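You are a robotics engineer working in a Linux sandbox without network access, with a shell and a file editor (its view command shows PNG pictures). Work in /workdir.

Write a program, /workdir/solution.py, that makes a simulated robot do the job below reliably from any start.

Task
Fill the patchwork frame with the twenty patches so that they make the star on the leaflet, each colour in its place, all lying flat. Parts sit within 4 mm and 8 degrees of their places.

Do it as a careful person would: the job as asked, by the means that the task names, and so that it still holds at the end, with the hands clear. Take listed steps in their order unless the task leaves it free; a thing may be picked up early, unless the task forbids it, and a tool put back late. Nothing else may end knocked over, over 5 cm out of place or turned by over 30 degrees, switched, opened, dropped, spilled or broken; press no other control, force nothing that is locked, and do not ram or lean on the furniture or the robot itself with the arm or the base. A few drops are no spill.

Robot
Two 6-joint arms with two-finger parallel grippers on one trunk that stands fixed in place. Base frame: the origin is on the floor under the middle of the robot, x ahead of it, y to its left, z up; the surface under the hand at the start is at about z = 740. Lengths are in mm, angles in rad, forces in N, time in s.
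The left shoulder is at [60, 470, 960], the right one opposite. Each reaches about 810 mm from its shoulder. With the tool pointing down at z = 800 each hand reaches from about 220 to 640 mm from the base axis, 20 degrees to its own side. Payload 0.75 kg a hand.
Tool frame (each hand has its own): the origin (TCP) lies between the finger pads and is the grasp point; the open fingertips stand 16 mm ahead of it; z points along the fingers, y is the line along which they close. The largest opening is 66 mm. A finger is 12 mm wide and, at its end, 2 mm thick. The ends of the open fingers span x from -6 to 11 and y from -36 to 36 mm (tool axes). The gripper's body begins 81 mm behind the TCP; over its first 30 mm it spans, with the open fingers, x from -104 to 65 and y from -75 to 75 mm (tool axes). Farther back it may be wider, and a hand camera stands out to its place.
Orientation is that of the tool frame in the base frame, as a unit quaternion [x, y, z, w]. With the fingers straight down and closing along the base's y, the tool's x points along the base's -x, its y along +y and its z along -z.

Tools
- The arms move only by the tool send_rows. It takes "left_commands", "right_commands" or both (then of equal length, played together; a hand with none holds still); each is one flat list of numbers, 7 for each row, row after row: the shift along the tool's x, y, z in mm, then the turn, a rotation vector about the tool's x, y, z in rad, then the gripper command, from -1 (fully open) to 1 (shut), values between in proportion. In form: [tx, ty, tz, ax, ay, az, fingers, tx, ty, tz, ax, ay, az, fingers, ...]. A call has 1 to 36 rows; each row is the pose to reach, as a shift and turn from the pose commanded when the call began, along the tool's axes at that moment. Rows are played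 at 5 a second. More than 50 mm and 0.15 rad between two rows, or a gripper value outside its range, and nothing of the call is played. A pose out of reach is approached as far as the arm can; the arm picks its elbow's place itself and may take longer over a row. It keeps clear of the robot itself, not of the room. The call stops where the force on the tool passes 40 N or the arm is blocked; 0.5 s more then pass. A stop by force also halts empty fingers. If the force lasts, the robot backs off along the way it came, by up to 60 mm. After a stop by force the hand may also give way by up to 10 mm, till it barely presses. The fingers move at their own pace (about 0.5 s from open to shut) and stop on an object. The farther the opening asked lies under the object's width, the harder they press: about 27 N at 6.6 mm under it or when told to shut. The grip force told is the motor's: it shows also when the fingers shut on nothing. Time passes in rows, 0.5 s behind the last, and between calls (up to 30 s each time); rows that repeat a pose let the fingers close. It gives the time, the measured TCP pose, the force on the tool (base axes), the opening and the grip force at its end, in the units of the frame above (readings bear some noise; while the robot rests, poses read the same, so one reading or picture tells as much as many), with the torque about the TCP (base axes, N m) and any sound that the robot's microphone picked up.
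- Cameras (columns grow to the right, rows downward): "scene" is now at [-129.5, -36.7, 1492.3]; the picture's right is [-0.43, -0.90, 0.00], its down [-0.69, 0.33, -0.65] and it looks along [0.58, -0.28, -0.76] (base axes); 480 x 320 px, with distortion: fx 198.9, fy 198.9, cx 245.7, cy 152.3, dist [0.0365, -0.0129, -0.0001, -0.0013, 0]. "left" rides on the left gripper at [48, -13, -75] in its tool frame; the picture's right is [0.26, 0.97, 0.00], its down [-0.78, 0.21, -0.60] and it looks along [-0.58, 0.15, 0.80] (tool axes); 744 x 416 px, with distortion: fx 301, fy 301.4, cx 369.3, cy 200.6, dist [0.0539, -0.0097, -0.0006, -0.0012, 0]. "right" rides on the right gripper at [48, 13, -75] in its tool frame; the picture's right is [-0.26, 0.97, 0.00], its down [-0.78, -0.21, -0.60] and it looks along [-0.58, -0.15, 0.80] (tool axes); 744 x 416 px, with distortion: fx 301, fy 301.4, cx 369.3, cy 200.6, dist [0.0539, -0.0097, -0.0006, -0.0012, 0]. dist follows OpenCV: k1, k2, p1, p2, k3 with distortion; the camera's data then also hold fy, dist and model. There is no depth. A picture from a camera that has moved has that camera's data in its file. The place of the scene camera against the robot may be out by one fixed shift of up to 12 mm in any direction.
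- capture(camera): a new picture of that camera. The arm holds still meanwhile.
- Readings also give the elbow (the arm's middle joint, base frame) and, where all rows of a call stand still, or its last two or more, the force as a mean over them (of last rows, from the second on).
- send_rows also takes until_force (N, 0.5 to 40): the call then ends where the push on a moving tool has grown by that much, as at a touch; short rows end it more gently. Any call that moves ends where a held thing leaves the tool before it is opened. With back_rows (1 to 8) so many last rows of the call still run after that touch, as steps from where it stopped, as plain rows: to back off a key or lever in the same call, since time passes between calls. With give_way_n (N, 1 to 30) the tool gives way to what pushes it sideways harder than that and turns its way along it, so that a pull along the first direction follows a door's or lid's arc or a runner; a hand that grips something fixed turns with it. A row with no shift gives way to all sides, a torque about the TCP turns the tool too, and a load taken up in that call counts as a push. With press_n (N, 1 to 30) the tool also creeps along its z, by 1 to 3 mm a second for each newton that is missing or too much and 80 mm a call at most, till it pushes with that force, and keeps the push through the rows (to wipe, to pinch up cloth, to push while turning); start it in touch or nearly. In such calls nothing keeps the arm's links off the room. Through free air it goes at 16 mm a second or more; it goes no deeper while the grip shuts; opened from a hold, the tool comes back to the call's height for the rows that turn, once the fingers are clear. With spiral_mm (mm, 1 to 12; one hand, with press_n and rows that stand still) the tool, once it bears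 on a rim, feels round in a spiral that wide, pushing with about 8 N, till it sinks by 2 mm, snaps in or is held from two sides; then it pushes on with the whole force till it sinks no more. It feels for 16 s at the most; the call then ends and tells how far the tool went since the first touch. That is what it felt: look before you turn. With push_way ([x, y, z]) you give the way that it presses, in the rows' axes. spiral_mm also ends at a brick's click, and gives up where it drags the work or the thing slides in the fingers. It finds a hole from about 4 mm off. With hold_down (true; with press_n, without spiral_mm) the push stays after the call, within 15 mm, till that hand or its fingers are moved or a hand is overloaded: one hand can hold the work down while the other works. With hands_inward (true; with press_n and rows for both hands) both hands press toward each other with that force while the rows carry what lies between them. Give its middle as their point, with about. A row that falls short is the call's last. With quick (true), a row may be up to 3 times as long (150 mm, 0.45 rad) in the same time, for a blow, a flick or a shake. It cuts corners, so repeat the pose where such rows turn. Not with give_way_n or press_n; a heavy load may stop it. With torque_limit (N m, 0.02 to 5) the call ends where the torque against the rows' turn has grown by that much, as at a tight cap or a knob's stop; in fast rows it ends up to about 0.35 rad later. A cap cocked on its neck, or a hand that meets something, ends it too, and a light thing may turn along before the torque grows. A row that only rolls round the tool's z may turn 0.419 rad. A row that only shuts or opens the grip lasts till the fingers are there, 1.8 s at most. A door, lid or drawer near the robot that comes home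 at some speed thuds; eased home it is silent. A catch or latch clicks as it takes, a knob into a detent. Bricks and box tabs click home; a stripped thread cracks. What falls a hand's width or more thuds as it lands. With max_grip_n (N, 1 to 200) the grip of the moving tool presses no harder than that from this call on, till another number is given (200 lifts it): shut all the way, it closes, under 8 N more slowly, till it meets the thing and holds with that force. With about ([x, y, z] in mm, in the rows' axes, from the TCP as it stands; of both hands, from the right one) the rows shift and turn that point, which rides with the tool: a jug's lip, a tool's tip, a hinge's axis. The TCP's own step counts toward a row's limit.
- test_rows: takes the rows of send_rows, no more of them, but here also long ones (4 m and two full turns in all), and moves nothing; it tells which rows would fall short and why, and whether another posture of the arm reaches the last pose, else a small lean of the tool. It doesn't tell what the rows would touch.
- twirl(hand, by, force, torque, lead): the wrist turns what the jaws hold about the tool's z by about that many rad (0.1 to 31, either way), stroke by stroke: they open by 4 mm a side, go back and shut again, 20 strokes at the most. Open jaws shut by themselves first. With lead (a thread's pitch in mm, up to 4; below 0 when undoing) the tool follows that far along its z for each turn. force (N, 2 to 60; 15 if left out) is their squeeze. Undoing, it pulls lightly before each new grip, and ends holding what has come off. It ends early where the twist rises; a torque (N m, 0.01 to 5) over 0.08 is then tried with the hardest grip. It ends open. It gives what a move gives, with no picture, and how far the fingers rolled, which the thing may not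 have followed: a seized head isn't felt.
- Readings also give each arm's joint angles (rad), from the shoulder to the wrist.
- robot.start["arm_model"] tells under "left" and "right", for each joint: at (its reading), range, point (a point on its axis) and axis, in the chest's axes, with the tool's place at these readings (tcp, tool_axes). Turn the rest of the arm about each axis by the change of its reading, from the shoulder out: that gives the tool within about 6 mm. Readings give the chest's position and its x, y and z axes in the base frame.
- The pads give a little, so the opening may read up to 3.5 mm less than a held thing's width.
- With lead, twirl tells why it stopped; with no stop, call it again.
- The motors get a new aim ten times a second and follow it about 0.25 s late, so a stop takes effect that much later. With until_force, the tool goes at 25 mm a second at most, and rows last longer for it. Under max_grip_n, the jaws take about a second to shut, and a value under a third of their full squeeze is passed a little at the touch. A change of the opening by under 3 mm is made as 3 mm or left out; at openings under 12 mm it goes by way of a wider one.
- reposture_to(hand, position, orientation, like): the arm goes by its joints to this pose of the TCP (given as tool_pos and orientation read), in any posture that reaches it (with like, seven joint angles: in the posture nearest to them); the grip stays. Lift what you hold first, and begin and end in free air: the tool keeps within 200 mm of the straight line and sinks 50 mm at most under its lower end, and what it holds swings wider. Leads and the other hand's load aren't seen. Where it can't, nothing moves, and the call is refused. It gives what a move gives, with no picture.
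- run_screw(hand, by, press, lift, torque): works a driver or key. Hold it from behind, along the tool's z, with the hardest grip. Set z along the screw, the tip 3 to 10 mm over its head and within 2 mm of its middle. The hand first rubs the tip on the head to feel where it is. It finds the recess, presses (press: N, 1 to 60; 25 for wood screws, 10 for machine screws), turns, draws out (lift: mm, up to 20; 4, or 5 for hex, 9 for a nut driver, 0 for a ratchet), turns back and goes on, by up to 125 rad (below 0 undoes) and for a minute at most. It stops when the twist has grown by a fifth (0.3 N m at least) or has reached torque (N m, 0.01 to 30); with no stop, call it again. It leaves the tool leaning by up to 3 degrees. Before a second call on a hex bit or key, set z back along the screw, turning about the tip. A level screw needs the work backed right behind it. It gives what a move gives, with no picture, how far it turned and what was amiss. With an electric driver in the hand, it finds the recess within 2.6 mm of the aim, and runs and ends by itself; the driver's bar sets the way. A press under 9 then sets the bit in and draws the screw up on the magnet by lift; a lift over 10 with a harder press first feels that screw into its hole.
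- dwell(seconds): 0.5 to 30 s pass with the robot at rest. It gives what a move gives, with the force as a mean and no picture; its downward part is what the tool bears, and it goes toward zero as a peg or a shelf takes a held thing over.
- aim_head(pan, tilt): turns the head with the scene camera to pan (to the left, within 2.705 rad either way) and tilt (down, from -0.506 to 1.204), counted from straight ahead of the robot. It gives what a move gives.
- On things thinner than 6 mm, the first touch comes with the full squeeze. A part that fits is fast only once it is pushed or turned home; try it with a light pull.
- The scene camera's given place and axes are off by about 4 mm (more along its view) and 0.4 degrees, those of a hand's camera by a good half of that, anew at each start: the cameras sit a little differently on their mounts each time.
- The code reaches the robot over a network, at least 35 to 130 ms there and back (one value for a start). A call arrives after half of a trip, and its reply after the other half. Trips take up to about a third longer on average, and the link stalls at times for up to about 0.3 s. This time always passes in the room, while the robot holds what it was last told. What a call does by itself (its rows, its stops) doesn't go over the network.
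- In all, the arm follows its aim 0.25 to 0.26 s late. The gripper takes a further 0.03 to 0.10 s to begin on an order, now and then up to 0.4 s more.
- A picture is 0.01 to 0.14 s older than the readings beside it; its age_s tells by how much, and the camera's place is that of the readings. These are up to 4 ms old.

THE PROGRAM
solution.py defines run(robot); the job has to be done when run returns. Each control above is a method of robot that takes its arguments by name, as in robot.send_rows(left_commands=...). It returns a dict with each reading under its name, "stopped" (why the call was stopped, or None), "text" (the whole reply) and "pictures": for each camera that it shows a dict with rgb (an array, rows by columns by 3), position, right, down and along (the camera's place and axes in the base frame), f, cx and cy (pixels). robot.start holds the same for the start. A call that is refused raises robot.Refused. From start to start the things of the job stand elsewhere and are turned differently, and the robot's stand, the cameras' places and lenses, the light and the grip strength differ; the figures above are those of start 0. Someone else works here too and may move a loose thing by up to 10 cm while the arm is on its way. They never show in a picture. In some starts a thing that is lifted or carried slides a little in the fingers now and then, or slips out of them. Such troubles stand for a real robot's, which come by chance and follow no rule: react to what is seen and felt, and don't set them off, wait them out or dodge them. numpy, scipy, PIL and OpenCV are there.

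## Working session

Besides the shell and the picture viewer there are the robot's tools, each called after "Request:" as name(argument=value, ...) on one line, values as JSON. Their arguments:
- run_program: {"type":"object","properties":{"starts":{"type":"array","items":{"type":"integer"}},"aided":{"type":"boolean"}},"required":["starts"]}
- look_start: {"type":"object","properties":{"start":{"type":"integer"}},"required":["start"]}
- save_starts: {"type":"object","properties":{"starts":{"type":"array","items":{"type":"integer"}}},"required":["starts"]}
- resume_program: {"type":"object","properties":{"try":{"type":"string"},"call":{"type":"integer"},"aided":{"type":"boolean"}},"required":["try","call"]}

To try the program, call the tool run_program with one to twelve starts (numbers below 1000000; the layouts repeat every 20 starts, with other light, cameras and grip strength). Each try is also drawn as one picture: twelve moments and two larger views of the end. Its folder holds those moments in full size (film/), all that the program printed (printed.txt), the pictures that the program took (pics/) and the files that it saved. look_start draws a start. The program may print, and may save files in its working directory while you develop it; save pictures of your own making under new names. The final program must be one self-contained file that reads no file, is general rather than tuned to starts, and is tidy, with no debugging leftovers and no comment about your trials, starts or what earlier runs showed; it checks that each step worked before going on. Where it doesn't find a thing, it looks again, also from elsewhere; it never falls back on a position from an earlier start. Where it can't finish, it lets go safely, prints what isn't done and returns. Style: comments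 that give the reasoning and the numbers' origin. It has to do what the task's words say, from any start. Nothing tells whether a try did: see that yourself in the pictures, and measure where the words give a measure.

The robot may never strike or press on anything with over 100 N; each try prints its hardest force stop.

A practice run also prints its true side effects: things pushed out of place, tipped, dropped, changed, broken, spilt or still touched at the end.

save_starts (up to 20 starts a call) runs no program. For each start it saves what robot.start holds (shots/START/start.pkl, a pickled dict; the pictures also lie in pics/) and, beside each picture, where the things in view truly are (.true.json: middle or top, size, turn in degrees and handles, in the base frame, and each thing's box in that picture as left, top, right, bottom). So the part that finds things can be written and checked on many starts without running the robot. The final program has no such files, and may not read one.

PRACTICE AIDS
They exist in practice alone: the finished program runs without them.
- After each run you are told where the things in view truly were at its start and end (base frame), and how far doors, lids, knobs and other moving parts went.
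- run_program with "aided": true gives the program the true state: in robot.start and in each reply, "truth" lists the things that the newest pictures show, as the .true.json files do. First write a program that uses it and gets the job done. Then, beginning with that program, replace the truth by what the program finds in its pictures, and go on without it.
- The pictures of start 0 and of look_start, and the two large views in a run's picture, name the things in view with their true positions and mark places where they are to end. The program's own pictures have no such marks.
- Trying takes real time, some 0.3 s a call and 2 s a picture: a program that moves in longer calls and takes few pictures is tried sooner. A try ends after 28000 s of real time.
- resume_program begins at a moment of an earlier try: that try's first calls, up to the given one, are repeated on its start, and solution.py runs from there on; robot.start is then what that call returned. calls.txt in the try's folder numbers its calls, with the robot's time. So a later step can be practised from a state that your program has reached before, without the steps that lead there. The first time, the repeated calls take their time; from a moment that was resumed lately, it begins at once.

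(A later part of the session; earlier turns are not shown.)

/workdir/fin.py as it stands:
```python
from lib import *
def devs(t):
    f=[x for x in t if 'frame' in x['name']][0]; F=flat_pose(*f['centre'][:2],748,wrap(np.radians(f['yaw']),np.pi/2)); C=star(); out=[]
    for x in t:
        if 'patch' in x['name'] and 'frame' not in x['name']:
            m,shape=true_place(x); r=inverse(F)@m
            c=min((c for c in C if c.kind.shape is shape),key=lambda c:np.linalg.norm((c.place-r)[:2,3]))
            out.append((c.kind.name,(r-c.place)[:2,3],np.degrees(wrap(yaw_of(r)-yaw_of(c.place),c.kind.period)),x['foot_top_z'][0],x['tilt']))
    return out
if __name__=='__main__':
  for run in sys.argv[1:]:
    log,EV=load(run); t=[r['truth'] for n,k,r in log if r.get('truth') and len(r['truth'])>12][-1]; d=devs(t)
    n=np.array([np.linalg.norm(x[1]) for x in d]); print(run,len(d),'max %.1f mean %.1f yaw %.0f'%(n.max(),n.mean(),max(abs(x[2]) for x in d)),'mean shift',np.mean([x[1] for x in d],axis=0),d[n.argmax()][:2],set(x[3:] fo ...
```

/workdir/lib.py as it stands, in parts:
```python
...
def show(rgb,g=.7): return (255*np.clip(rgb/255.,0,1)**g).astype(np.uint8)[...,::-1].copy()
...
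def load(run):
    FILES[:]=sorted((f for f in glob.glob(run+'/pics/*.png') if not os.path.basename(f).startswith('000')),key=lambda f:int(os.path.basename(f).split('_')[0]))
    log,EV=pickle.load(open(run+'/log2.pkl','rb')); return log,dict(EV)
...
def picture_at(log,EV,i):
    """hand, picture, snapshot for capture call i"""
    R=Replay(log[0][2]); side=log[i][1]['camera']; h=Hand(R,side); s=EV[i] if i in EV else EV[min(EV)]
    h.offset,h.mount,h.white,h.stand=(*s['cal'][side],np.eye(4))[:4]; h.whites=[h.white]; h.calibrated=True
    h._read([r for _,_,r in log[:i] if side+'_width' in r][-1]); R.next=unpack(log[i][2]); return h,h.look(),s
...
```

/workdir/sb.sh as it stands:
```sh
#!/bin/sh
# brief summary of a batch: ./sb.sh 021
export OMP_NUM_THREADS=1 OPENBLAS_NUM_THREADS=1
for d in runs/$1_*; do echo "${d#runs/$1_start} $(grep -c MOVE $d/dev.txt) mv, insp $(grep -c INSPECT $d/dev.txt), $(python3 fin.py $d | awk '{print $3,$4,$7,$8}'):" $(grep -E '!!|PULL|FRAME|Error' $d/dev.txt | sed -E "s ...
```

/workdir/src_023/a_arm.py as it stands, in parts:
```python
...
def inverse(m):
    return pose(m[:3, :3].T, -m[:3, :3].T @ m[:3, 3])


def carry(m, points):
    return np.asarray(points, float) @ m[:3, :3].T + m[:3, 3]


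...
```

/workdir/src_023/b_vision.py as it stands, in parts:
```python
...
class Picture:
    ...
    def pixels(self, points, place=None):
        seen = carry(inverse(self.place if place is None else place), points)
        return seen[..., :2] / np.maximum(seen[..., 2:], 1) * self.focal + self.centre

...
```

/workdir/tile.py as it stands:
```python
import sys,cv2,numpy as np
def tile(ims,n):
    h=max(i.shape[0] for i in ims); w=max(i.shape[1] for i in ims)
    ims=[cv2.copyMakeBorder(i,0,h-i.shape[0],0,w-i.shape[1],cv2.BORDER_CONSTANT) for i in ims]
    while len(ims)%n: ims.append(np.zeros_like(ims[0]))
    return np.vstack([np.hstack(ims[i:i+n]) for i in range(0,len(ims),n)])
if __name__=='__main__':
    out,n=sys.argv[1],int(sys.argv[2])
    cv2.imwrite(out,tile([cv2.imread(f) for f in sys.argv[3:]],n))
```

Request:
run_program(starts=[500,501,502,503,504,505,506,507,508,509,510,511], aided=true)

```text
start 500: the program ran to its end; ended at 1281 s after 604 calls; force stops 0; side effects: none; picture: runs/024_start500/film.png
truly, at the start (base frame, mm): patchwork frame middle [533.0, -149.0, 748.0], turned -88.0 degrees; square patch middle [543.0, -309.0, 755.0], turned 143.0 degrees; large triangle patch middle [608.0, -453.0, 755.0], turned -91.0 degrees; small triangle patch middle [396.0, -397.0, 755.0], turned -83.0 degrees; small triangle patch middle [403.0, 201.0, 755.0], turned -178.0 degrees; square patch middle [395.0, -306.0, 755.0], turned 175.0 degrees; square patch middle [552.0, 194.0, 755.0], turned 86.0 degrees; large triangle patch middle [612.0, -317.0, 755.0], turned 83.0 degrees; small triangle patch middle [398.0, 129.0, 755.0], turned 87.0 degrees; small triangle patch middle [470.0, -469.0, 755.0], turned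 -3.0 degrees; square patch middle [469.0, 46.0, 755.0], turned 170.0 degrees; square patch middle [479.0, 198.0, 755.0], turned -91.0 degrees; large triangle patch middle [610.0, 56.0, 755.0], turned -97.0 degrees; small triangle patch middle [466.0, -321.0, 755.0], turned -174.0 degrees; small triangle patch middle [544.0, -469.0, 755.0], turned 5.0 degrees; square patch middle [396.0, -459.0, 755.0], turned 141.0 degrees
truly, at the end (base frame, mm): patchwork frame middle [532.0, -149.0, 748.0], turned -88.0 degrees; square patch middle [469.0, -90.0, 759.0], turned -177.0 degrees; large triangle patch middle [471.0, -151.0, 759.0], turned 92.0 degrees; small triangle patch middle [556.0, -208.0, 759.0], turned -177.0 degrees; small triangle patch middle [551.0, -88.0, 759.0], turned 91.0 degrees; square patch middle [552.0, -169.0, 759.0], turned 92.0 degrees; square patch middle [595.0, -207.0, 759.0], turned -88.0 degrees; large triangle patch middle [532.0, -210.0, 759.0], turned -178.0 degrees; small triangle patch middle [591.0, -125.0, 759.0], turned -88.0 degrees; small triangle patch middle [512.0, -210.0, 759.0], turned -88.0 degrees; square patch middle [550.0, -127.0, 759.0], turned 92.0 degrees; square patch middle [474.0, -212.0, 759.0], turned 92.0 degrees; large triangle patch middle [592.0, -146.0, 759.0], turned -88.0 degrees; small triangle patch middle [508.0, -89.0, 759.0], turned 3.0 degrees; small triangle patch middle [471.0, -130.0, 759.0], turned -178.0 degrees; square patch middle [510.0, -128.0, 759.0], turned -88.0 degrees
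The star is complete.

start 501: the program ran to its end; ended at 1008 s after 495 calls; force stops 0; side effects: none; picture: runs/024_start501/film.png
truly, at the start (base frame, mm): patchwork frame middle [337.0, -74.0, 748.0], turned 92.0 degrees; square patch middle [442.0, -269.0, 755.0], turned -178.0 degrees; large triangle patch middle [508.0, -403.0, 755.0], turned -91.0 degrees; small triangle patch middle [296.0, -347.0, 755.0], turned -83.0 degrees; small triangle patch middle [292.0, 239.0, 755.0], turned -174.0 degrees; square patch middle [294.0, -269.0, 755.0], turned 178.0 degrees; square patch middle [442.0, 241.0, 755.0], turned 90.0 degrees; large triangle patch middle [508.0, -287.0, 755.0], turned -96.0 degrees; small triangle patch middle [292.0, 167.0, 755.0], turned 91.0 degrees; small triangle patch middle [370.0, -419.0, 755.0], turned -3.0 degrees; square patch middle [373.0, 118.0, 755.0], turned 10.0 degrees; square patch middle [368.0, 241.0, 755.0], turned -87.0 degrees; large triangle patch middle [508.0, 107.0, 755.0], turned -94.0 degrees; small triangle patch middle [366.0, -271.0, 755.0], turned -174.0 degrees; small triangle patch middle [438.0, -379.0, 755.0], turned 139.0 degrees; square patch middle [294.0, -421.0, 755.0], turned -87.0 degrees
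truly, at the end (base frame, mm): patchwork frame middle [337.0, -73.0, 748.0], turned 92.0 degrees; square patch middle [399.0, -132.0, 759.0], turned 92.0 degrees; large triangle patch middle [398.0, -70.0, 759.0], turned -88.0 degrees; small triangle patch middle [360.0, -133.0, 759.0], turned -178.0 degrees; small triangle patch middle [355.0, -13.0, 759.0], turned 92.0 degrees; square patch middle [315.0, -54.0, 759.0], turned -88.0 degrees; square patch middle [278.0, -136.0, 759.0], turned -88.0 degrees; large triangle patch middle [276.0, -75.0, 759.0], turned 92.0 degrees; small triangle patch middle [313.0, -13.0, 759.0], turned 2.0 degrees; small triangle patch middle [318.0, -134.0, 759.0], turned -88.0 degrees; square patch middle [317.0, -94.0, 759.0], turned -178.0 degrees; square patch middle [395.0, -10.0, 759.0], turned 2.0 degrees; large triangle patch middle [339.0, -134.0, 759.0], turned -178.0 degrees; small triangle patch middle [395.0, -49.0, 759.0], turned -87.0 degrees; small triangle patch middle [397.0, -91.0, 759.0], turned 2.0 degrees; square patch middle [357.0, -94.0, 759.0], turned -87.0 degrees
The star is complete.

start 502: the program ran to its end; ended at 1182 s after 559 calls; force stops 0; side effects: none; picture: runs/024_start502/film.png
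truly, at the start (base frame, mm): patchwork frame middle [407.0, -151.0, 748.0], turned -90.0 degrees; square patch middle [442.0, -319.0, 755.0], turned -178.0 degrees; large triangle patch middle [508.0, -453.0, 755.0], turned -91.0 degrees; small triangle patch middle [296.0, -397.0, 755.0], turned -83.0 degrees; small triangle patch middle [295.0, 208.0, 755.0], turned 179.0 degrees; square patch middle [280.0, -294.0, 755.0], turned -92.0 degrees; square patch middle [444.0, 194.0, 755.0], turned 84.0 degrees; large triangle patch middle [508.0, -337.0, 755.0], turned -96.0 degrees; small triangle patch middle [287.0, 137.0, 755.0], turned 84.0 degrees; small triangle patch middle [370.0, -469.0, 755.0], turned -3.0 degrees; square patch middle [354.0, 51.0, 755.0], turned 168.0 degrees; square patch middle [371.0, 202.0, 755.0], turned -94.0 degrees; large triangle patch middle [510.0, 36.0, 755.0], turned 69.0 degrees; small triangle patch middle [366.0, -321.0, 755.0], turned -174.0 degrees; small triangle patch middle [435.0, -431.0, 755.0], turned 136.0 degrees; square patch middle [294.0, -471.0, 755.0], turned -87.0 degrees
truly, at the end (base frame, mm): patchwork frame middle [407.0, -150.0, 748.0], turned -90.0 degrees; square patch middle [469.0, -90.0, 759.0], turned 180.0 degrees; large triangle patch middle [409.0, -89.0, 759.0], turned 0.0 degrees; small triangle patch middle [429.0, -210.0, 759.0], turned 180.0 degrees; small triangle patch middle [386.0, -210.0, 759.0], turned -90.0 degrees; square patch middle [387.0, -128.0, 759.0], turned 0.0 degrees; square patch middle [347.0, -210.0, 759.0], turned 179.0 degrees; large triangle patch middle [469.0, -149.0, 759.0], turned -90.0 degrees; small triangle patch middle [347.0, -170.0, 759.0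], turned 89.0 degrees; small triangle patch middle [430.0, -90.0, 759.0], turned 90.0 degrees; square patch middle [387.0, -170.0, 759.0], turned -91.0 degrees; square patch middle [468.0, -210.0, 759.0], turned 180.0 degrees; large triangle patch middle [407.0, -211.0, 759.0], turned 180.0 degrees; small triangle patch middle [468.0, -128.0, 759.0], turned -91.0 degrees; small triangle patch middle [468.0, -172.0, 759.0], turned 0.0 degrees; square patch middle [427.0, -170.0, 759.0], turned -91.0 degrees
The star is complete.

start 503: the program ran to its end; ended at 1126 s after 539 calls; force stops 0; side effects: none; picture: runs/024_start503/film.png
truly, at the start (base frame, mm): patchwork frame middle [501.0, -35.0, 748.0], turned -76.0 degrees; square patch middle [492.0, -219.0, 755.0], turned -178.0 degrees; large triangle patch middle [558.0, -353.0, 755.0], turned -91.0 degrees; small triangle patch middle [346.0, -297.0, 755.0], turned -83.0 degrees; small triangle patch middle [351.0, 307.0, 755.0], turned -176.0 degrees; square patch middle [325.0, -227.0, 755.0], turned 84.0 degrees; square patch middle [501.0, 304.0, 755.0], turned 88.0 degrees; large triangle patch middle [558.0, -236.0, 755.0], turned -96.0 degrees; small triangle patch middle [349.0, 235.0, 755.0], turned 89.0 degrees; small triangle patch middle [420.0, -369.0, 755.0], turned -3.0 degrees; square patch middle [422.0, 155.0, 755.0], turned 172.0 degrees; square patch middle [427.0, 307.0, 755.0], turned -89.0 degrees; large triangle patch middle [572.0, 141.0, 755.0], turned 66.0 degrees; small triangle patch middle [416.0, -221.0, 755.0], turned -174.0 degrees; small triangle patch middle [494.0, -369.0, 755.0], turned 5.0 degrees; square patch middle [344.0, -371.0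, 755.0], turned -87.0 degrees
truly, at the end (base frame, mm): patchwork frame middle [500.0, -36.0, 748.0], turned -76.0 degrees; square patch middle [456.0, -110.0, 759.0], turned 14.0 degrees; large triangle patch middle [441.0, -51.0, 759.0], turned 104.0 degrees; small triangle patch middle [553.0, -1.0, 759.0], turned -75.0 degrees; small triangle patch middle [506.0, 26.0, 759.0], turned 104.0 degrees; square patch middle [474.0, -21.0, 759.0], turned -166.0 degrees; square patch middle [544.0, 38.0, 759.0], turned -75.0 degrees; large triangle patch middle [514.0, -96.0, 759.0], turned -166.0 degrees; small triangle patch middle [465.0, 16.0, 759.0], turned 14.0 degrees; small triangle patch middle [493.0, -99.0, 759.0], turned -75.0 degrees; square patch middle [515.0, -11.0, 759.0], turned -76.0 degrees; square patch middle [573.0, -81.0, 759.0], turned -76.0 degrees; large triangle patch middle [485.0, 23.0, 759.0], turned 14.0 degrees; small triangle patch middle [447.0, -71.0, 759.0], turned 104.0 degrees; small triangle patch middle [436.0, -31.0, 759.0], turned -166.0 degrees; square patch middle [523.0, -52.0, 759.0], turned -166.0 degrees
The star is complete.

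start 504: the program ran to its end; ended at 1286 s after 612 calls; force stops 0; side effects: none; picture: runs/024_start504/film.png
truly, at the start (base frame, mm): patchwork frame middle [495.0, -140.0, 748.0], turned -88.0 degrees; square patch middle [496.0, -349.0, 755.0], turned -125.0 degrees; large triangle patch middle [568.0, -448.0, 755.0], turned -88.0 degrees; small triangle patch middle [355.0, -401.0, 755.0], turned -81.0 degrees; small triangle patch middle [328.0, 184.0, 755.0], turned -176.0 degrees; square patch middle [349.0, -323.0, 755.0], turned -179.0 degrees; square patch middle [478.0, 184.0, 755.0], turned 89.0 degrees; large triangle patch middle [564.0, -332.0, 755.0], turned -94.0 degrees; small triangle patch middle [394.0, 97.0, 755.0], turned 30.0 degrees; small triangle patch middle [432.0, -470.0, 755.0], turned -1.0 degrees; square patch middle [401.0, 33.0, 755.0], turned 173.0 degrees; square patch middle [404.0, 185.0, 755.0], turned -89.0 degrees; large triangle patch middle [541.0, 49.0, 755.0], turned -95.0 degrees; small triangle patch middle [421.0, -323.0, 755.0], turned -172.0 degrees; small triangle patch middle [619.0, -481.0, 751.0], turned 137.0 degrees; square patch middle [355.0, -475.0, 755.0], turned -85.0 degrees
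truly, at the end (base frame, mm): patchwork frame middle [494.0, -139.0, 748.0], turned -88.0 degrees; square patch middle [432.0, -81.0, 759.0], turned -87.0 degrees; large triangle patch middle [496.0, -201.0, 759.0], turned -178.0 degrees; small triangle patch middle [519.0, -198.0, 759.0], turned -177.0 degrees; small triangle patch middle [513.0, -78.0, 759.0], turned 92.0 degrees; square patch middle [471.0, -120.0, 759.0], turned -89.0 degrees; square patch middle [558.0, -197.0, 759.0], turned -88.0 degrees; large triangle patch middle [433.0, -142.0, 759.0], turned 92.0 degrees; small triangle patch middle [553.0, -114.0, 759.0], turned -88.0 degrees; small triangle patch middle [433.0, -121.0, 759.0], turned -178.0 degrees; square patch middle [512.0, -118.0, 759.0], turned 91.0 degrees; square patch middle [436.0, -203.0, 759.0], turned 92.0 degrees; large triangle patch middle [555.0, -137.0, 759.0], turned -88.0 degrees; small triangle patch middle [471.0, -80.0, 759.0], turned 2.0 degrees; small triangle patch middle [475.0, -201.0, 759.0], turned -88.0 degrees; square patch middle [514.0, -159.0, 759.0], turned -178.0 degrees
The star is complete.

start 505: the program ran to its end; ended at 1063 s after 522 calls; force stops 0; side effects: none; picture: runs/024_start505/film.png
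truly, at the start (base frame, mm): patchwork frame middle [419.0, -53.0, 748.0], turned -89.0 degrees; square patch middle [492.0, -219.0, 755.0], turned -178.0 degrees; large triangle patch middle [558.0, -353.0, 755.0], turned -91.0 degrees; small triangle patch middle [394.0, -289.0, 755.0], turned 175.0 degrees; small triangle patch middle [319.0, 298.0, 755.0], turned -177.0 degrees; square patch middle [344.0, -219.0, 755.0], turned 179.0 degrees; square patch middle [469.0, 294.0, 755.0], turned 87.0 degrees; large triangle patch middle [577.0, -248.0, 755.0], turned 132.0 degrees; small triangle patch middle [457.0, 223.0, 755.0], turned 53.0 degrees; small triangle patch middle [420.0, -369.0, 755.0], turned -3.0 degrees; square patch middle [324.0, 207.0, 755.0], turned 22.0 degrees; square patch middle [395.0, 297.0, 755.0], turned -90.0 degrees; large triangle patch middle [529.0, 157.0, 755.0], turned -96.0 degrees; small triangle patch middle [416.0, -221.0, 755.0], turned -174.0 degrees; small triangle patch middle [494.0, -369.0, 755.0], turned 5.0 degrees; square patch middle [344.0, -371.0, 755.0], turned -87.0 degrees
truly, at the end (base frame, mm): patchwork frame middle [418.0, -53.0, 748.0], turned -89.0 degrees; square patch middle [358.0, -114.0, 759.0], turned 1.0 degrees; large triangle patch middle [357.0, -53.0, 759.0], turned 91.0 degrees; small triangle patch middle [479.0, -30.0, 759.0], turned -88.0 degrees; small triangle patch middle [478.0, -73.0, 759.0], turned 1.0 degrees; square patch middle [397.0, -32.0, 759.0], turned -90.0 degrees; square patch middle [477.0, 8.0, 759.0], turned -179.0 degrees; large triangle patch middle [418.0, -114.0, 759.0], turned -179.0 degrees; small triangle patch middle [395.0, 7.0, 759.0], turned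 0.0 degrees; small triangle patch middle [396.0, -113.0, 759.0], turned -89.0 degrees; square patch middle [398.0, -73.0, 759.0], turned -179.0 degrees; square patch middle [479.0, -112.0, 759.0], turned 1.0 degrees; large triangle patch middle [479.0, -52.0, 759.0], turned -89.0 degrees; small triangle patch middle [358.0, -75.0, 759.0], turned 91.0 degrees; small triangle patch middle [358.0, -31.0, 759.0], turned -179.0 degrees; square patch middle [438.0, -73.0, 759.0], turned -179.0 degrees
The star is complete.

start 506: the program ran to its end; ended at 1393 s after 632 calls; force stops 0; side effects: none; picture: runs/024_start506/film.png
truly, at the start (base frame, mm): patchwork frame middle [483.0, -136.0, 748.0], turned -90.0 degrees; square patch middle [507.0, -335.0, 755.0], turned 178.0 degrees; large triangle patch middle [557.0, -495.0, 755.0], turned -108.0 degrees; small triangle patch middle [356.0, -402.0, 755.0], turned -88.0 degrees; small triangle patch middle [337.0, 194.0, 755.0], turned -179.0 degrees; square patch middle [359.0, -324.0, 755.0], turned 174.0 degrees; square patch middle [487.0, 185.0, 755.0], turned 86.0 degrees; large triangle patch middle [571.0, -357.0, 755.0], turned -100.0 degrees; small triangle patch middle [331.0, 122.0, 755.0], turned 86.0 degrees; small triangle patch middle [424.0, -479.0, 755.0], turned -7.0 degrees; square patch middle [401.0, 39.0, 755.0], turned 170.0 degrees; square patch middle [413.0, 190.0, 755.0], turned -92.0 degrees; large triangle patch middle [542.0, 46.0, 755.0], turned -98.0 degrees; small triangle patch middle [420.0, -334.0, 755.0], turned -63.0 degrees; small triangle patch middle [498.0, -484.0, 755.0], turned 1.0 degrees; square patch middle [348.0, -475.0, 755.0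], turned -91.0 degrees
truly, at the end (base frame, mm): patchwork frame middle [483.0, -136.0, 748.0], turned -90.0 degrees; square patch middle [423.0, -76.0, 759.0], turned -90.0 degrees; large triangle patch middle [422.0, -136.0, 759.0], turned 90.0 degrees; small triangle patch middle [505.0, -196.0, 759.0], turned 180.0 degrees; small triangle patch middle [506.0, -76.0, 759.0], turned 89.0 degrees; square patch middle [463.0, -116.0, 759.0], turned -91.0 degrees; square patch middle [543.0, -197.0, 759.0], turned 0.0 degrees; large triangle patch middle [483.0, -197.0, 759.0], turned 180.0 degrees; small triangle patch middle [544.0, -116.0, 759.0], turned -90.0 degrees; small triangle patch middle [462.0, -197.0, 759.0], turned -90.0 degrees; square patch middle [464.0, -156.0, 759.0], turned -91.0 degrees; square patch middle [422.0, -197.0, 759.0], turned 90.0 degrees; large triangle patch middle [545.0, -137.0, 759.0], turned -90.0 degrees; small triangle patch middle [462.0, -75.0, 759.0], turned 0.0 degrees; small triangle patch middle [423.0, -114.0, 759.0], turned 180.0 degrees; square patch middle [505.0, -156.0, 759.0], turned 180.0 degrees
The star is complete.

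start 507: the program ran to its end; ended at 933 s after 506 calls; force stops 0; side effects: none; picture: runs/024_start507/film.png
truly, at the start (base frame, mm): patchwork frame middle [516.0, -242.0, 748.0], turned 96.0 degrees; square patch middle [498.0, -434.0, 755.0], turned -94.0 degrees; large triangle patch middle [558.0, -553.0, 755.0], turned -91.0 degrees; small triangle patch middle [347.0, -497.0, 755.0], turned -83.0 degrees; small triangle patch middle [318.0, 87.0, 755.0], turned -175.0 degrees; square patch middle [325.0, -399.0, 755.0], turned -18.0 degrees; square patch middle [468.0, 86.0, 755.0], turned 89.0 degrees; large triangle patch middle [568.0, -450.0, 755.0], turned 102.0 degrees; small triangle patch middle [467.0, 3.0, 755.0], turned -148.0 degrees; small triangle patch middle [420.0, -569.0, 755.0], turned -3.0 degrees; square patch middle [383.0, -59.0, 755.0], turned -77.0 degrees; square patch middle [394.0, 88.0, 755.0], turned -88.0 degrees; large triangle patch middle [532.0, -48.0, 755.0], turned -95.0 degrees; small triangle patch middle [438.0, -402.0, 755.0], turned 24.0 degrees; small triangle patch middle [479.0, -554.0, 755.0], turned 156.0 degrees; square patch middle [344.0, -571.0, 755.0], turned -87.0 degrees
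truly, at the end (base frame, mm): patchwork frame middle [516.0, -242.0, 748.0], turned 96.0 degrees; square patch middle [449.0, -188.0, 759.0], turned -84.0 degrees; large triangle patch middle [455.0, -247.0, 759.0], turned 96.0 degrees; small triangle patch middle [544.0, -299.0, 759.0], turned -173.0 degrees; small triangle patch middle [454.0, -227.0, 759.0], turned -174.0 degrees; square patch middle [538.0, -260.0, 759.0], turned -84.0 degrees; square patch middle [582.0, -295.0, 759.0], turned 96.0 degrees; large triangle patch middle [511.0, -181.0, 759.0], turned 6.0 degrees; small triangle patch middle [459.0, -269.0, 759.0], turned 96.0 degrees; small triangle patch middle [500.0, -303.0, 759.0], turned -83.0 degrees; square patch middle [534.0, -218.0, 759.0], turned -84.0 degrees; square patch middle [462.0, -307.0, 759.0], turned 97.0 degrees; large triangle patch middle [522.0, -302.0, 759.0], turned -173.0 degrees; small triangle patch middle [574.0, -215.0, 759.0], turned -85.0 degrees; small triangle patch middle [532.0, -180.0, 759.0], turned 96.0 degrees; square patch middle [493.0, -223.0, 759.0], turned 7.0 degrees
The star is complete.

start 508: the program ran to its end; ended at 1186 s after 559 calls; force stops 0; side effects: none; picture: runs/024_start508/film.png
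truly, at the start (base frame, mm): patchwork frame middle [352.0, -90.0, 748.0], turned 88.0 degrees; square patch middle [456.0, -268.0, 755.0], turned -177.0 degrees; large triangle patch middle [470.0, -414.0, 755.0], turned 65.0 degrees; small triangle patch middle [312.0, -349.0, 755.0], turned -82.0 degrees; small triangle patch middle [307.0, 239.0, 755.0], turned -177.0 degrees; square patch middle [308.0, -271.0, 755.0], turned 180.0 degrees; square patch middle [457.0, 236.0, 755.0], turned 88.0 degrees; large triangle patch middle [522.0, -285.0, 755.0], turned -95.0 degrees; small triangle patch middle [304.0, 168.0, 755.0], turned 89.0 degrees; small triangle patch middle [387.0, -420.0, 755.0], turned -2.0 degrees; square patch middle [377.0, 87.0, 755.0], turned 172.0 degrees; square patch middle [383.0, 239.0, 755.0], turned -90.0 degrees; large triangle patch middle [518.0, 100.0, 755.0], turned -96.0 degrees; small triangle patch middle [380.0, -272.0, 755.0], turned -173.0 degrees; small triangle patch middle [456.0, -328.0, 755.0], turned 113.0 degrees; square patch middle [540.0, -374.0, 755.0], turned 61.0 degrees
truly, at the end (base frame, mm): patchwork frame middle [352.0, -90.0, 748.0], turned 88.0 degrees; square patch middle [293.0, -27.0, 759.0], turned -92.0 degrees; large triangle patch middle [413.0, -91.0, 759.0], turned -92.0 degrees; small triangle patch middle [371.0, -151.0, 759.0], turned 179.0 degrees; small triangle patch middle [328.0, -148.0, 759.0], turned -93.0 degrees; square patch middle [372.0, -112.0, 759.0], turned 89.0 degrees; square patch middle [410.0, -151.0, 759.0], turned -2.0 degrees; large triangle patch middle [354.0, -29.0, 759.0], turned -2.0 degrees; small triangle patch middle [332.0, -28.0, 759.0], turned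 -2.0 degrees; small triangle patch middle [375.0, -32.0, 759.0], turned 88.0 degrees; square patch middle [331.0, -108.0, 759.0], turned -92.0 degrees; square patch middle [290.0, -147.0, 759.0], turned 87.0 degrees; large triangle patch middle [350.0, -151.0, 759.0], turned 178.0 degrees; small triangle patch middle [413.0, -69.0, 759.0], turned -92.0 degrees; small triangle patch middle [412.0, -112.0, 759.0], turned -2.0 degrees; square patch middle [333.0, -68.0, 759.0], turned 89.0 degrees
The star is complete.

start 509: the program ran to its end; ended at 1082 s after 537 calls; force stops 0; side effects: none; picture: runs/024_start509/film.png
truly, at the start (base frame, mm): patchwork frame middle [421.0, -37.0, 748.0], turned -86.0 degrees; square patch middle [444.0, -221.0, 755.0], turned 179.0 degrees; large triangle patch middle [454.0, -301.0, 755.0], turned 22.0 degrees; small triangle patch middle [295.0, -291.0, 755.0], turned -86.0 degrees; small triangle patch middle [292.0, 289.0, 755.0], turned -174.0 degrees; square patch middle [286.0, -218.0, 755.0], turned 23.0 degrees; square patch middle [442.0, 291.0, 755.0], turned 90.0 degrees; large triangle patch middle [517.0, -219.0, 755.0], turned 178.0 degrees; small triangle patch middle [292.0, 217.0, 755.0], turned 91.0 degrees; small triangle patch middle [365.0, -367.0, 755.0], turned -6.0 degrees; square patch middle [381.0, 117.0, 755.0], turned -171.0 degrees; square patch middle [368.0, 291.0, 755.0], turned -87.0 degrees; large triangle patch middle [508.0, 157.0, 755.0], turned -94.0 degrees; small triangle patch middle [369.0, -219.0, 755.0], turned -177.0 degrees; small triangle patch middle [438.0, -370.0, 755.0], turned 2.0 degrees; square patch middle [289.0, -365.0, 755.0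], turned -90.0 degrees
truly, at the end (base frame, mm): patchwork frame middle [420.0, -35.0, 748.0], turned -85.0 degrees; square patch middle [365.0, -100.0, 759.0], turned 3.0 degrees; large triangle patch middle [425.0, -95.0, 759.0], turned -176.0 degrees; small triangle patch middle [478.0, -9.0, 759.0], turned -85.0 degrees; small triangle patch middle [481.0, -52.0, 759.0], turned 4.0 degrees; square patch middle [398.0, -15.0, 759.0], turned -176.0 degrees; square patch middle [486.0, -90.0, 759.0], turned 5.0 degrees; large triangle patch middle [359.0, -39.0, 759.0], turned 95.0 degrees; small triangle patch middle [393.0, 24.0, 759.0], turned 5.0 degrees; small triangle patch middle [404.0, -96.0, 759.0], turned -86.0 degrees; square patch middle [439.0, -12.0, 759.0], turned -85.0 degrees; square patch middle [476.0, 30.0, 759.0], turned 5.0 degrees; large triangle patch middle [414.0, 26.0, 759.0], turned 5.0 degrees; small triangle patch middle [362.0, -60.0, 759.0], turned 94.0 degrees; small triangle patch middle [358.0, -18.0, 759.0], turned -175.0 degrees; square patch middle [442.0, -54.0, 759.0], turned -175.0 degrees
The star is complete.

start 510: the program ran to its end; ended at 1031 s after 517 calls; force stops 0; side effects: none; picture: runs/024_start510/film.png
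truly, at the start (base frame, mm): patchwork frame middle [363.0, -206.0, 748.0], turned -90.0 degrees; square patch middle [442.0, -369.0, 755.0], turned -178.0 degrees; large triangle patch middle [508.0, -503.0, 755.0], turned -91.0 degrees; small triangle patch middle [350.0, -460.0, 755.0], turned -56.0 degrees; small triangle patch middle [292.0, 139.0, 755.0], turned -174.0 degrees; square patch middle [294.0, -369.0, 755.0], turned 178.0 degrees; square patch middle [442.0, 141.0, 755.0], turned 90.0 degrees; large triangle patch middle [506.0, -401.0, 755.0], turned 91.0 degrees; small triangle patch middle [298.0, 50.0, 755.0], turned -9.0 degrees; small triangle patch middle [370.0, -519.0, 755.0], turned -3.0 degrees; square patch middle [317.0, -30.0, 755.0], turned 148.0 degrees; square patch middle [368.0, 141.0, 755.0], turned -87.0 degrees; large triangle patch middle [508.0, 7.0, 755.0], turned -94.0 degrees; small triangle patch middle [366.0, -371.0, 755.0], turned -174.0 degrees; small triangle patch middle [444.0, -519.0, 755.0], turned 5.0 degrees; square patch middle [277.0, -466.0, 755.0], turned -58.0 degrees
truly, at the end (base frame, mm): patchwork frame middle [363.0, -206.0, 748.0], turned -90.0 degrees; square patch middle [423.0, -147.0, 759.0], turned -180.0 degrees; large triangle patch middle [424.0, -207.0, 759.0], turned -90.0 degrees; small triangle patch middle [303.0, -228.0, 759.0], turned 90.0 degrees; small triangle patch middle [341.0, -266.0, 759.0], turned -90.0 degrees; square patch middle [341.0, -185.0, 759.0], turned -180.0 degrees; square patch middle [424.0, -266.0, 759.0], turned 0.0 degrees; large triangle patch middle [362.0, -145.0, 759.0], turned 0.0 degrees; small triangle patch middle [422.0, -185.0, 759.0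], turned -90.0 degrees; small triangle patch middle [384.0, -146.0, 759.0], turned 90.0 degrees; square patch middle [382.0, -186.0, 759.0], turned 90.0 degrees; square patch middle [302.0, -267.0, 759.0], turned 90.0 degrees; large triangle patch middle [302.0, -207.0, 759.0], turned 90.0 degrees; small triangle patch middle [383.0, -265.0, 759.0], turned 180.0 degrees; small triangle patch middle [422.0, -228.0, 759.0], turned 0.0 degrees; square patch middle [383.0, -226.0, 759.0], turned -1.0 degrees
The star is complete.

start 511: the program ran to its end; ended at 1245 s after 600 calls; force stops 0; side effects: none; picture: runs/024_start511/film.png
truly, at the start (base frame, mm): patchwork frame middle [521.0, -140.0, 748.0], turned 76.0 degrees; square patch middle [548.0, -339.0, 755.0], turned -179.0 degrees; large triangle patch middle [607.0, -502.0, 755.0], turned 171.0 degrees; small triangle patch middle [402.0, -415.0, 755.0], turned -84.0 degrees; small triangle patch middle [387.0, 191.0, 755.0], turned -175.0 degrees; square patch middle [414.0, -345.0, 755.0], turned -171.0 degrees; square patch middle [537.0, 193.0, 755.0], turned 90.0 degrees; large triangle patch middle [639.0, -358.0, 755.0], turned 118.0 degrees; small triangle patch middle [386.0, 120.0, 755.0], turned 91.0 degrees; small triangle patch middle [475.0, -488.0, 755.0], turned -4.0 degrees; square patch middle [523.0, 117.0, 755.0], turned 84.0 degrees; square patch middle [463.0, 193.0, 755.0], turned -88.0 degrees; large triangle patch middle [602.0, 59.0, 755.0], turned -94.0 degrees; small triangle patch middle [473.0, -340.0, 755.0], turned -175.0 degrees; small triangle patch middle [533.0, -434.0, 755.0], turned 165.0 degrees; square patch middle [380.0, -500.0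, 755.0], turned 139.0 degrees
truly, at the end (base frame, mm): patchwork frame middle [521.0, -139.0, 748.0], turned 76.0 degrees; square patch middle [449.0, -183.0, 759.0], turned -14.0 degrees; large triangle patch middle [507.0, -199.0, 759.0], turned 166.0 degrees; small triangle patch middle [516.0, -75.0, 759.0], turned -13.0 degrees; small triangle patch middle [558.0, -86.0, 759.0], turned 76.0 degrees; square patch middle [537.0, -164.0, 759.0], turned 76.0 degrees; square patch middle [566.0, -211.0, 759.0], turned -14.0 degrees; large triangle patch middle [462.0, -124.0, 759.0], turned 76.0 degrees; small triangle patch middle [585.0, -132.0, 759.0], turned -104.0 degrees; small triangle patch middle [469.0, -104.0, 759.0], turned 167.0 degrees; square patch middle [498.0, -153.0, 759.0], turned -104.0 degrees; square patch middle [477.0, -65.0, 759.0], turned 166.0 degrees; large triangle patch middle [538.0, -80.0, 759.0], turned -14.0 degrees; small triangle patch middle [458.0, -145.0, 759.0], turned 78.0 degrees; small triangle patch middle [487.0, -193.0, 759.0], turned -105.0 degrees; square patch middle [507.0, -113.0, 759.0], turned -14.0 degrees
The star is complete.
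```

```bash
cd /workdir && ./sb.sh 024
```

```text
500 29 mv, insp 1, max 2.3 yaw 1:
501 21 mv, insp 1, max 2.0 yaw 1:
502 26 mv, insp 2, max 2.4 yaw 1:
503 24 mv, insp 1, max 2.0 yaw 1:
504 29 mv, insp 1, max 2.3 yaw 1: 175 green gone;
505 23 mv, insp 1, max 2.4 yaw 1:
506 29 mv, insp 2, max 2.2 yaw 1:
507 23 mv, insp 1, max 2.0 yaw 1:
508 24 mv, insp 3, max 2.5 yaw 1:
509 23 mv, insp 2, max 2.2 yaw 2:
510 24 mv, insp 1, max 2.2 yaw 1:
511 27 mv, insp 1, max 2.6 yaw 2: 342 slid in the fingers;
```

View /workdir/runs/024_start511/film.png

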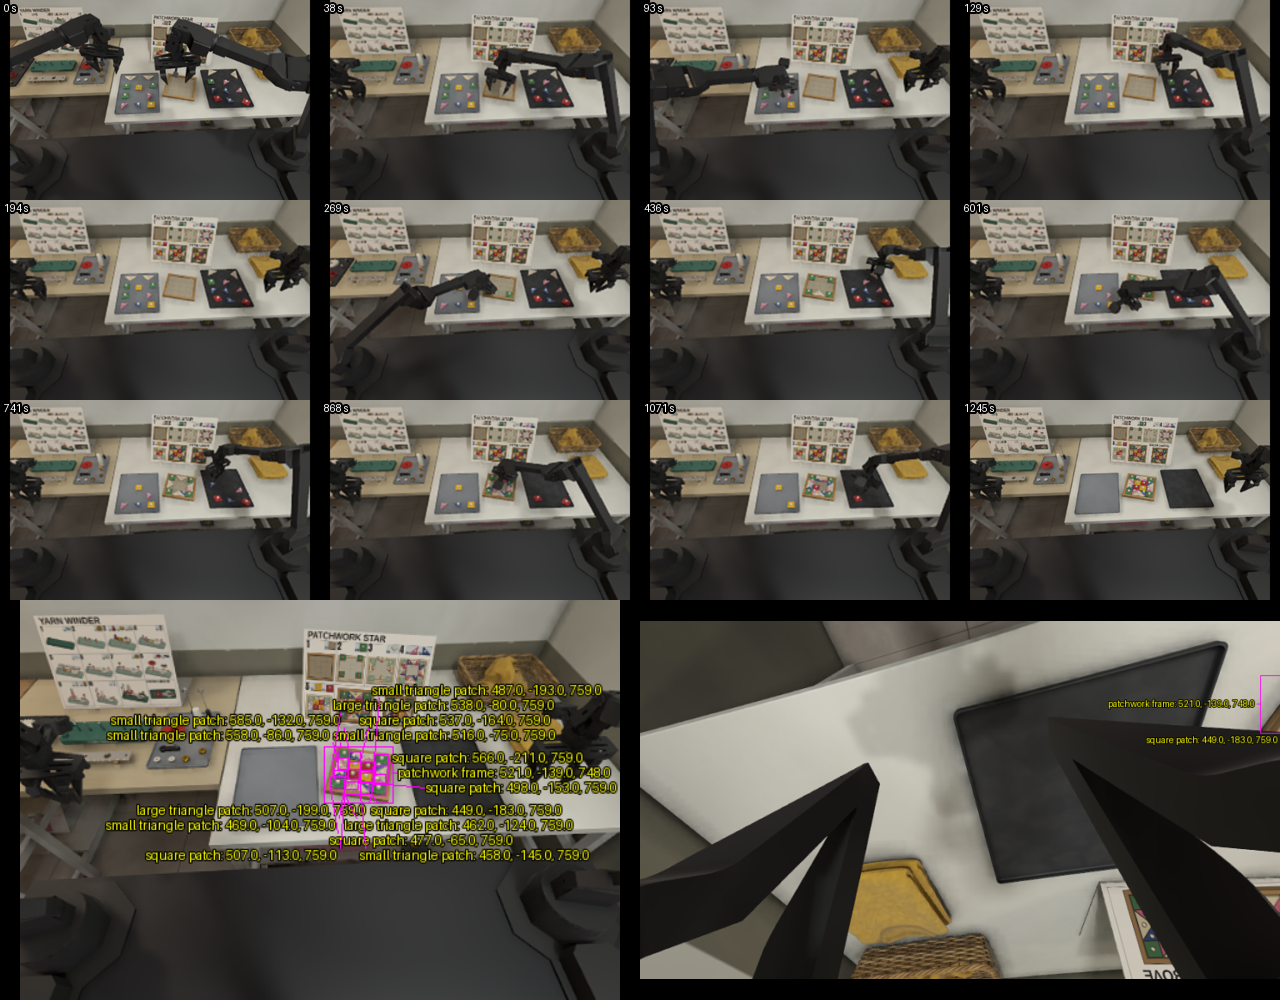

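```bash
cd /workdir && export OMP_NUM_THREADS=1 OPENBLAS_NUM_THREADS=1; ls v | head -80 | tr '\n' ' '; cat lib.py | head -60; cat src/e_plan.py | sed -n 1,60p
```

```text
a.png an5.png b.png left_all0.png left_all10.png q1.png right_all0.png right_all10.png scene_all.png top_lg.npy top_pk.npy top_sm.npy top_sq.npy import pickle,json,time,glob,types,sys,os
for f in sorted(glob.glob('/workdir/src/[a-z]_*.py')): exec(compile(open(f).read(),f,'exec'))
from tile import tile
np.set_printoptions(precision=2,suppress=True,linewidth=200)
def show(rgb,g=.7): return (255*np.clip(rgb/255.,0,1)**g).astype(np.uint8)[...,::-1].copy()
def grey(m): return cv2.cvtColor((255*np.clip(m,0,1)).astype(np.uint8),cv2.COLOR_GRAY2BGR)
def scene(told):
    p=Picture(told); p.balance(p.table_white(np.array([450,-130]),400)); return p
class Replay:
    def __init__(s,start): s.start=start; s.next=None
    def capture(s,camera): return s.next
def pictures(run,cal=None,tags=None):
    """yields (tag, hand, picture, truth) of a Spy log"""
    log=pickle.load(open(run+'/log.pkl','rb')); R=Replay(log[0][2]); H={s:Hand(R,s) for s in ('right','left')}
    if cal is None: cal=pickle.load(open(run+'/out.pkl','rb'))
    for s,h in H.items():
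        if s in cal: h.offset,h.mount,h.white=cal[s]; h.calibrated=True
    for tag,kw,r in log[1:]:
        if 'right_width' in r:
            for h in H.values(): h._read(r)
        if tag.startswith('capture') and kw['camera']!='scene' and (tags is None or tag.split(':')[1] in tags):
            R.next=r; h=H[kw['camera']]; yield tag.split(':')[1],h,h.look(),r.get('truth')
CAL7={'right':(np.array([17,12,-9,-50,29,19])/1e3,pose(exp_rot([7.2e-3,1.2e-3,.1e-3])@exp_rot(MOUNT['right'][1]),np.array(MOUNT['right'][0])+[-3.1,.07,1.4]),None)}
COLS={'green':(0,255,0),'cream':(255,255,255),'pink':(255,0,255),'blue':(255,128,0),'yellow':(0,255,255),'red':(0,0,255)}
def draw(im,p,kind,place,c=None,w=1):
    for s in (kind.body,KNOB): cv2.polylines(im,[cv2.convexHull((np.clip(p.pixels(carry(place,s.corners)),-3e3,3e3)*16).astype(np.int32))],True,c or COLS[kind.name],w,cv2.LINE_AA,4)
def true_place(t):
    """pose of a patch (my convention) from a truth entry"""
    m=flat_pose(*t['centre'][:2],t['foot_top_z'][0],np.radians(t['yaw'])); n=t['name']
    if n.startswith('large'): return m@flat_pose(0,3.4,0,np.pi/2),LARGE
    if n.startswith('small'): return m@flat_pose(-7.3,-7.3,0,0),SMALL
    return m,SQUARE
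FILES=[]
def load(run):
    FILES[:]=sorted((f for f in glob.glob(run+'/pics/*.png') if not os.path.basename(f).startswith('000')),key=lambda f:int(os.path.basename(f).split('_')[0]))
    log,EV=pickle.load(open(run+'/log2.pkl','rb')); return log,dict(EV)
def unpack(r):
    def rgb(x): return cv2.imread(FILES[x-1])[...,::-1].copy() if isinstance(x,int) else cv2.imdecode(x,1) if x.ndim<3 else x
    r=dict(r); r['pictures']={c:{**p,'rgb':rgb(p['rgb'])} for c,p in r['pictures'].items()}; return r
KIND={k.name:k for k in KINDS}
def picture_at(log,EV,i):
    """hand, picture, snapshot for capture call i"""
    R=Replay(log[0][2]); side=log[i][1]['camera']; h=Hand(R,side); s=EV[i] if i in EV else EV[min(EV)]
    h.offset,h.mount,h.white,h.stand=(*s['cal'][side],np.eye(4))[:4]; h.whites=[h.white]; h.calibrated=True
    h._read([r for _,_,r in log[:i] if side+'_width' in r][-1]); R.next=unpack(log[i][2]); return h,h.look(),s
def shot(log,EV,i,model=True):
    h,p,s=picture_at(log,EV,i); im=show(p.colour*230)
    if model:
        for k,(n,pl) in enumerate(s['patches']):
            if k==s['held']: pl=h.tool@s['in_hand']
            if carry(inverse(p.place),pl[:3,3])[2]>40: draw(im,p,KIND[n],pl)
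    cv2.putText(im,str(i),(8,20),0,.6,(0,0,255),2); return im
# ----------------------------------------------------------------------------
# The star, and how to get a patch to its cell
# ----------------------------------------------------------------------------

# The leaflet's steps, in their order.
STEPS = ((GREEN,), (CREAM,), (PINK, BLUE), (YELLOW, RED))


class Cell:
    """A patch's place in the frame. It is laid a little outward of it, at `packed`: that
    gathers the frame's play in the middle and leaves the last squares 2 mm all round."""

    def __init__(self, kind, place, packed):
        self.kind, self.place, self.packed = kind, place, packed
        self.touch_ups = 0

    def tolerance(self):
        """The task allows 4 mm and 8 degrees; the pictures may be out by 0.7 mm and 1.5 degrees.
        The aim is closer than that, and eases when touching up doesn't get there."""
        return np.array([2.5, np.radians(5)]) * min(1 + 0.1 * self.touch_ups, 1.3)


def star():
    """The leaflet's star is the same at every quarter turn, but for yellow and red taking turns
    in the middle. A right triangle's inscribed circle has a radius of 0.293 of a short side."""
    small, large = 0.293 * CELL, 0.293 * CELL * np.sqrt(2)
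    cells = []
    for quarter in range(4):
        turn = pose(rz(quarter * np.pi / 2))
        for kind, x, y, yaw, (dx, dy) in (
                (GREEN, 1.5 * CELL, 1.5 * CELL, 0, (0.7, 0.7)),
                (CREAM, 2 * CELL - large, 0, 0, (0.7, 0)),
                (BLUE, CELL + small, CELL - small, -np.pi / 2, (1.3, 0.5)),
                (PINK, CELL + small, small - CELL, 0, (1.3, -0.5)),
                ((YELLOW, RED)[quarter % 2], CELL / 2, CELL / 2, 0, (0.7, 0.7))):
            cells.append(Cell(kind, turn @ flat_pose(x, y, 0, yaw), turn @ flat_pose(x + dx, y + dy, 0, yaw)))
    return cells


def deviation(kind, place, wanted):
    """Distance (mm) and turn (rad) between two poses of a patch."""
    return np.linalg.norm((place - wanted)[:2, 3]), abs(wrap(yaw_of(place) - yaw_of(wanted), kind.period))


def widest_way_in(corners, others):
    """The shift of a patch's outline, in the frame's coordinates, that keeps it farthest from the
    rim and from other outlines, and that distance. More than 3.5 mm isn't sought."""
    shifts = ground_grid((-10, 10.1), (-10, 10.1), 0.25, 0).reshape(-1, 3)[:, :2]
    gap = INNER - np.abs(corners + shifts[:, None]).max(axis=(1, 2))
    for other in others:
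        # Two convex outlines are as far apart as along the best of their sides' normals.
        sides = np.vstack([np.roll(outline, 1, axis=0) - outline for outline in (corners, other)])
        normals = np.vstack([sides, -sides])[:, ::-1] * [1, -1]
        normals /= np.linalg.norm(normals, axis=1, keepdims=True)
        apart = (other @ normals.T).min(axis=0) - (corners @ normals.T).max(axis=0)
        gap = np.minimum(gap, (apart - shifts @ normals.T).max(axis=1))
    best = (np.minimum(gap, 3.5) - 0.05 * np.linalg.norm(shifts, axis=1)).argmax()
    return shifts[best], gap[best]
```

```bash
cd /workdir && export OMP_NUM_THREADS=1 OPENBLAS_NUM_THREADS=1; cat > t64.py <<'E'
from lib import *
run=sys.argv[1]; log,EV=load(run)
caps=[i for i,(n,k,r) in enumerate(log) if n=='capture' and k['camera']!='scene']
# the finished frame, seen from above (far side up), from the last pictures
best=None
for i in caps[-5:]:
    h,p,s=picture_at(log,EV,i); F=s['frame']
    g=np.stack(np.meshgrid(np.arange(100,-100,-.5),np.arange(100,-100,-.5),indexing='ij'),-1); P=carry(F,np.concatenate([g,np.full(g.shape[:2]+(1,),12.)],-1))
    px=p.pixels(P.reshape(-1,3)).reshape(400,400,2).astype(np.float32)
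    im=cv2.remap(show(p.colour*230),px[...,0],px[...,1],cv2.INTER_LINEAR); sc=cv2.remap(p.clear.astype(np.float32),px[...,0],px[...,1],cv2.INTER_LINEAR).mean()
    if best is None or sc>best[0]: best=(sc,im)
# the leaflet, from the hand camera picture that shows it largest
out=[]
for i in caps[:30]:
    h,p,s=picture_at(log,EV,i); F=EV[min(EV)]['frame']; x0=float(sys.argv[2])
    g=np.stack(np.meshgrid(np.arange(940,730,-.5),np.arange(60,-380,-.5),indexing='ij'),-1); P=np.stack([x0+(g[...,0]-740)*.27,g[...,1],g[...,0]],-1)
    front=carry(inverse(p.place),P.reshape(-1,3))[:,2].reshape(P.shape[:2])>20
    px=p.pixels(P.reshape(-1,3)).reshape(*P.shape[:2],2).astype(np.float32); px[~front]=-9
    im=cv2.remap(show(p.colour*230),px[...,0],px[...,1],cv2.INTER_CUBIC); sc=cv2.remap(p.clear.astype(np.float32),px[...,0],px[...,1],cv2.INTER_LINEAR)[210:].mean()
    out.append((sc,i,im))
out.sort(key=lambda e:-e[0]); print([(round(float(e[0]),2),e[1]) for e in out[:4]])
cv2.imwrite('v/a.png',np.hstack([out[0][2],np.pad(best[1],((10,10),(10,0),(0,0)))]))
E
python3 t64.py runs/024_start511 710
```

```text
[(0.78, 33), (0.58, 5), (0.44, 37), (0.34, 31)]
```

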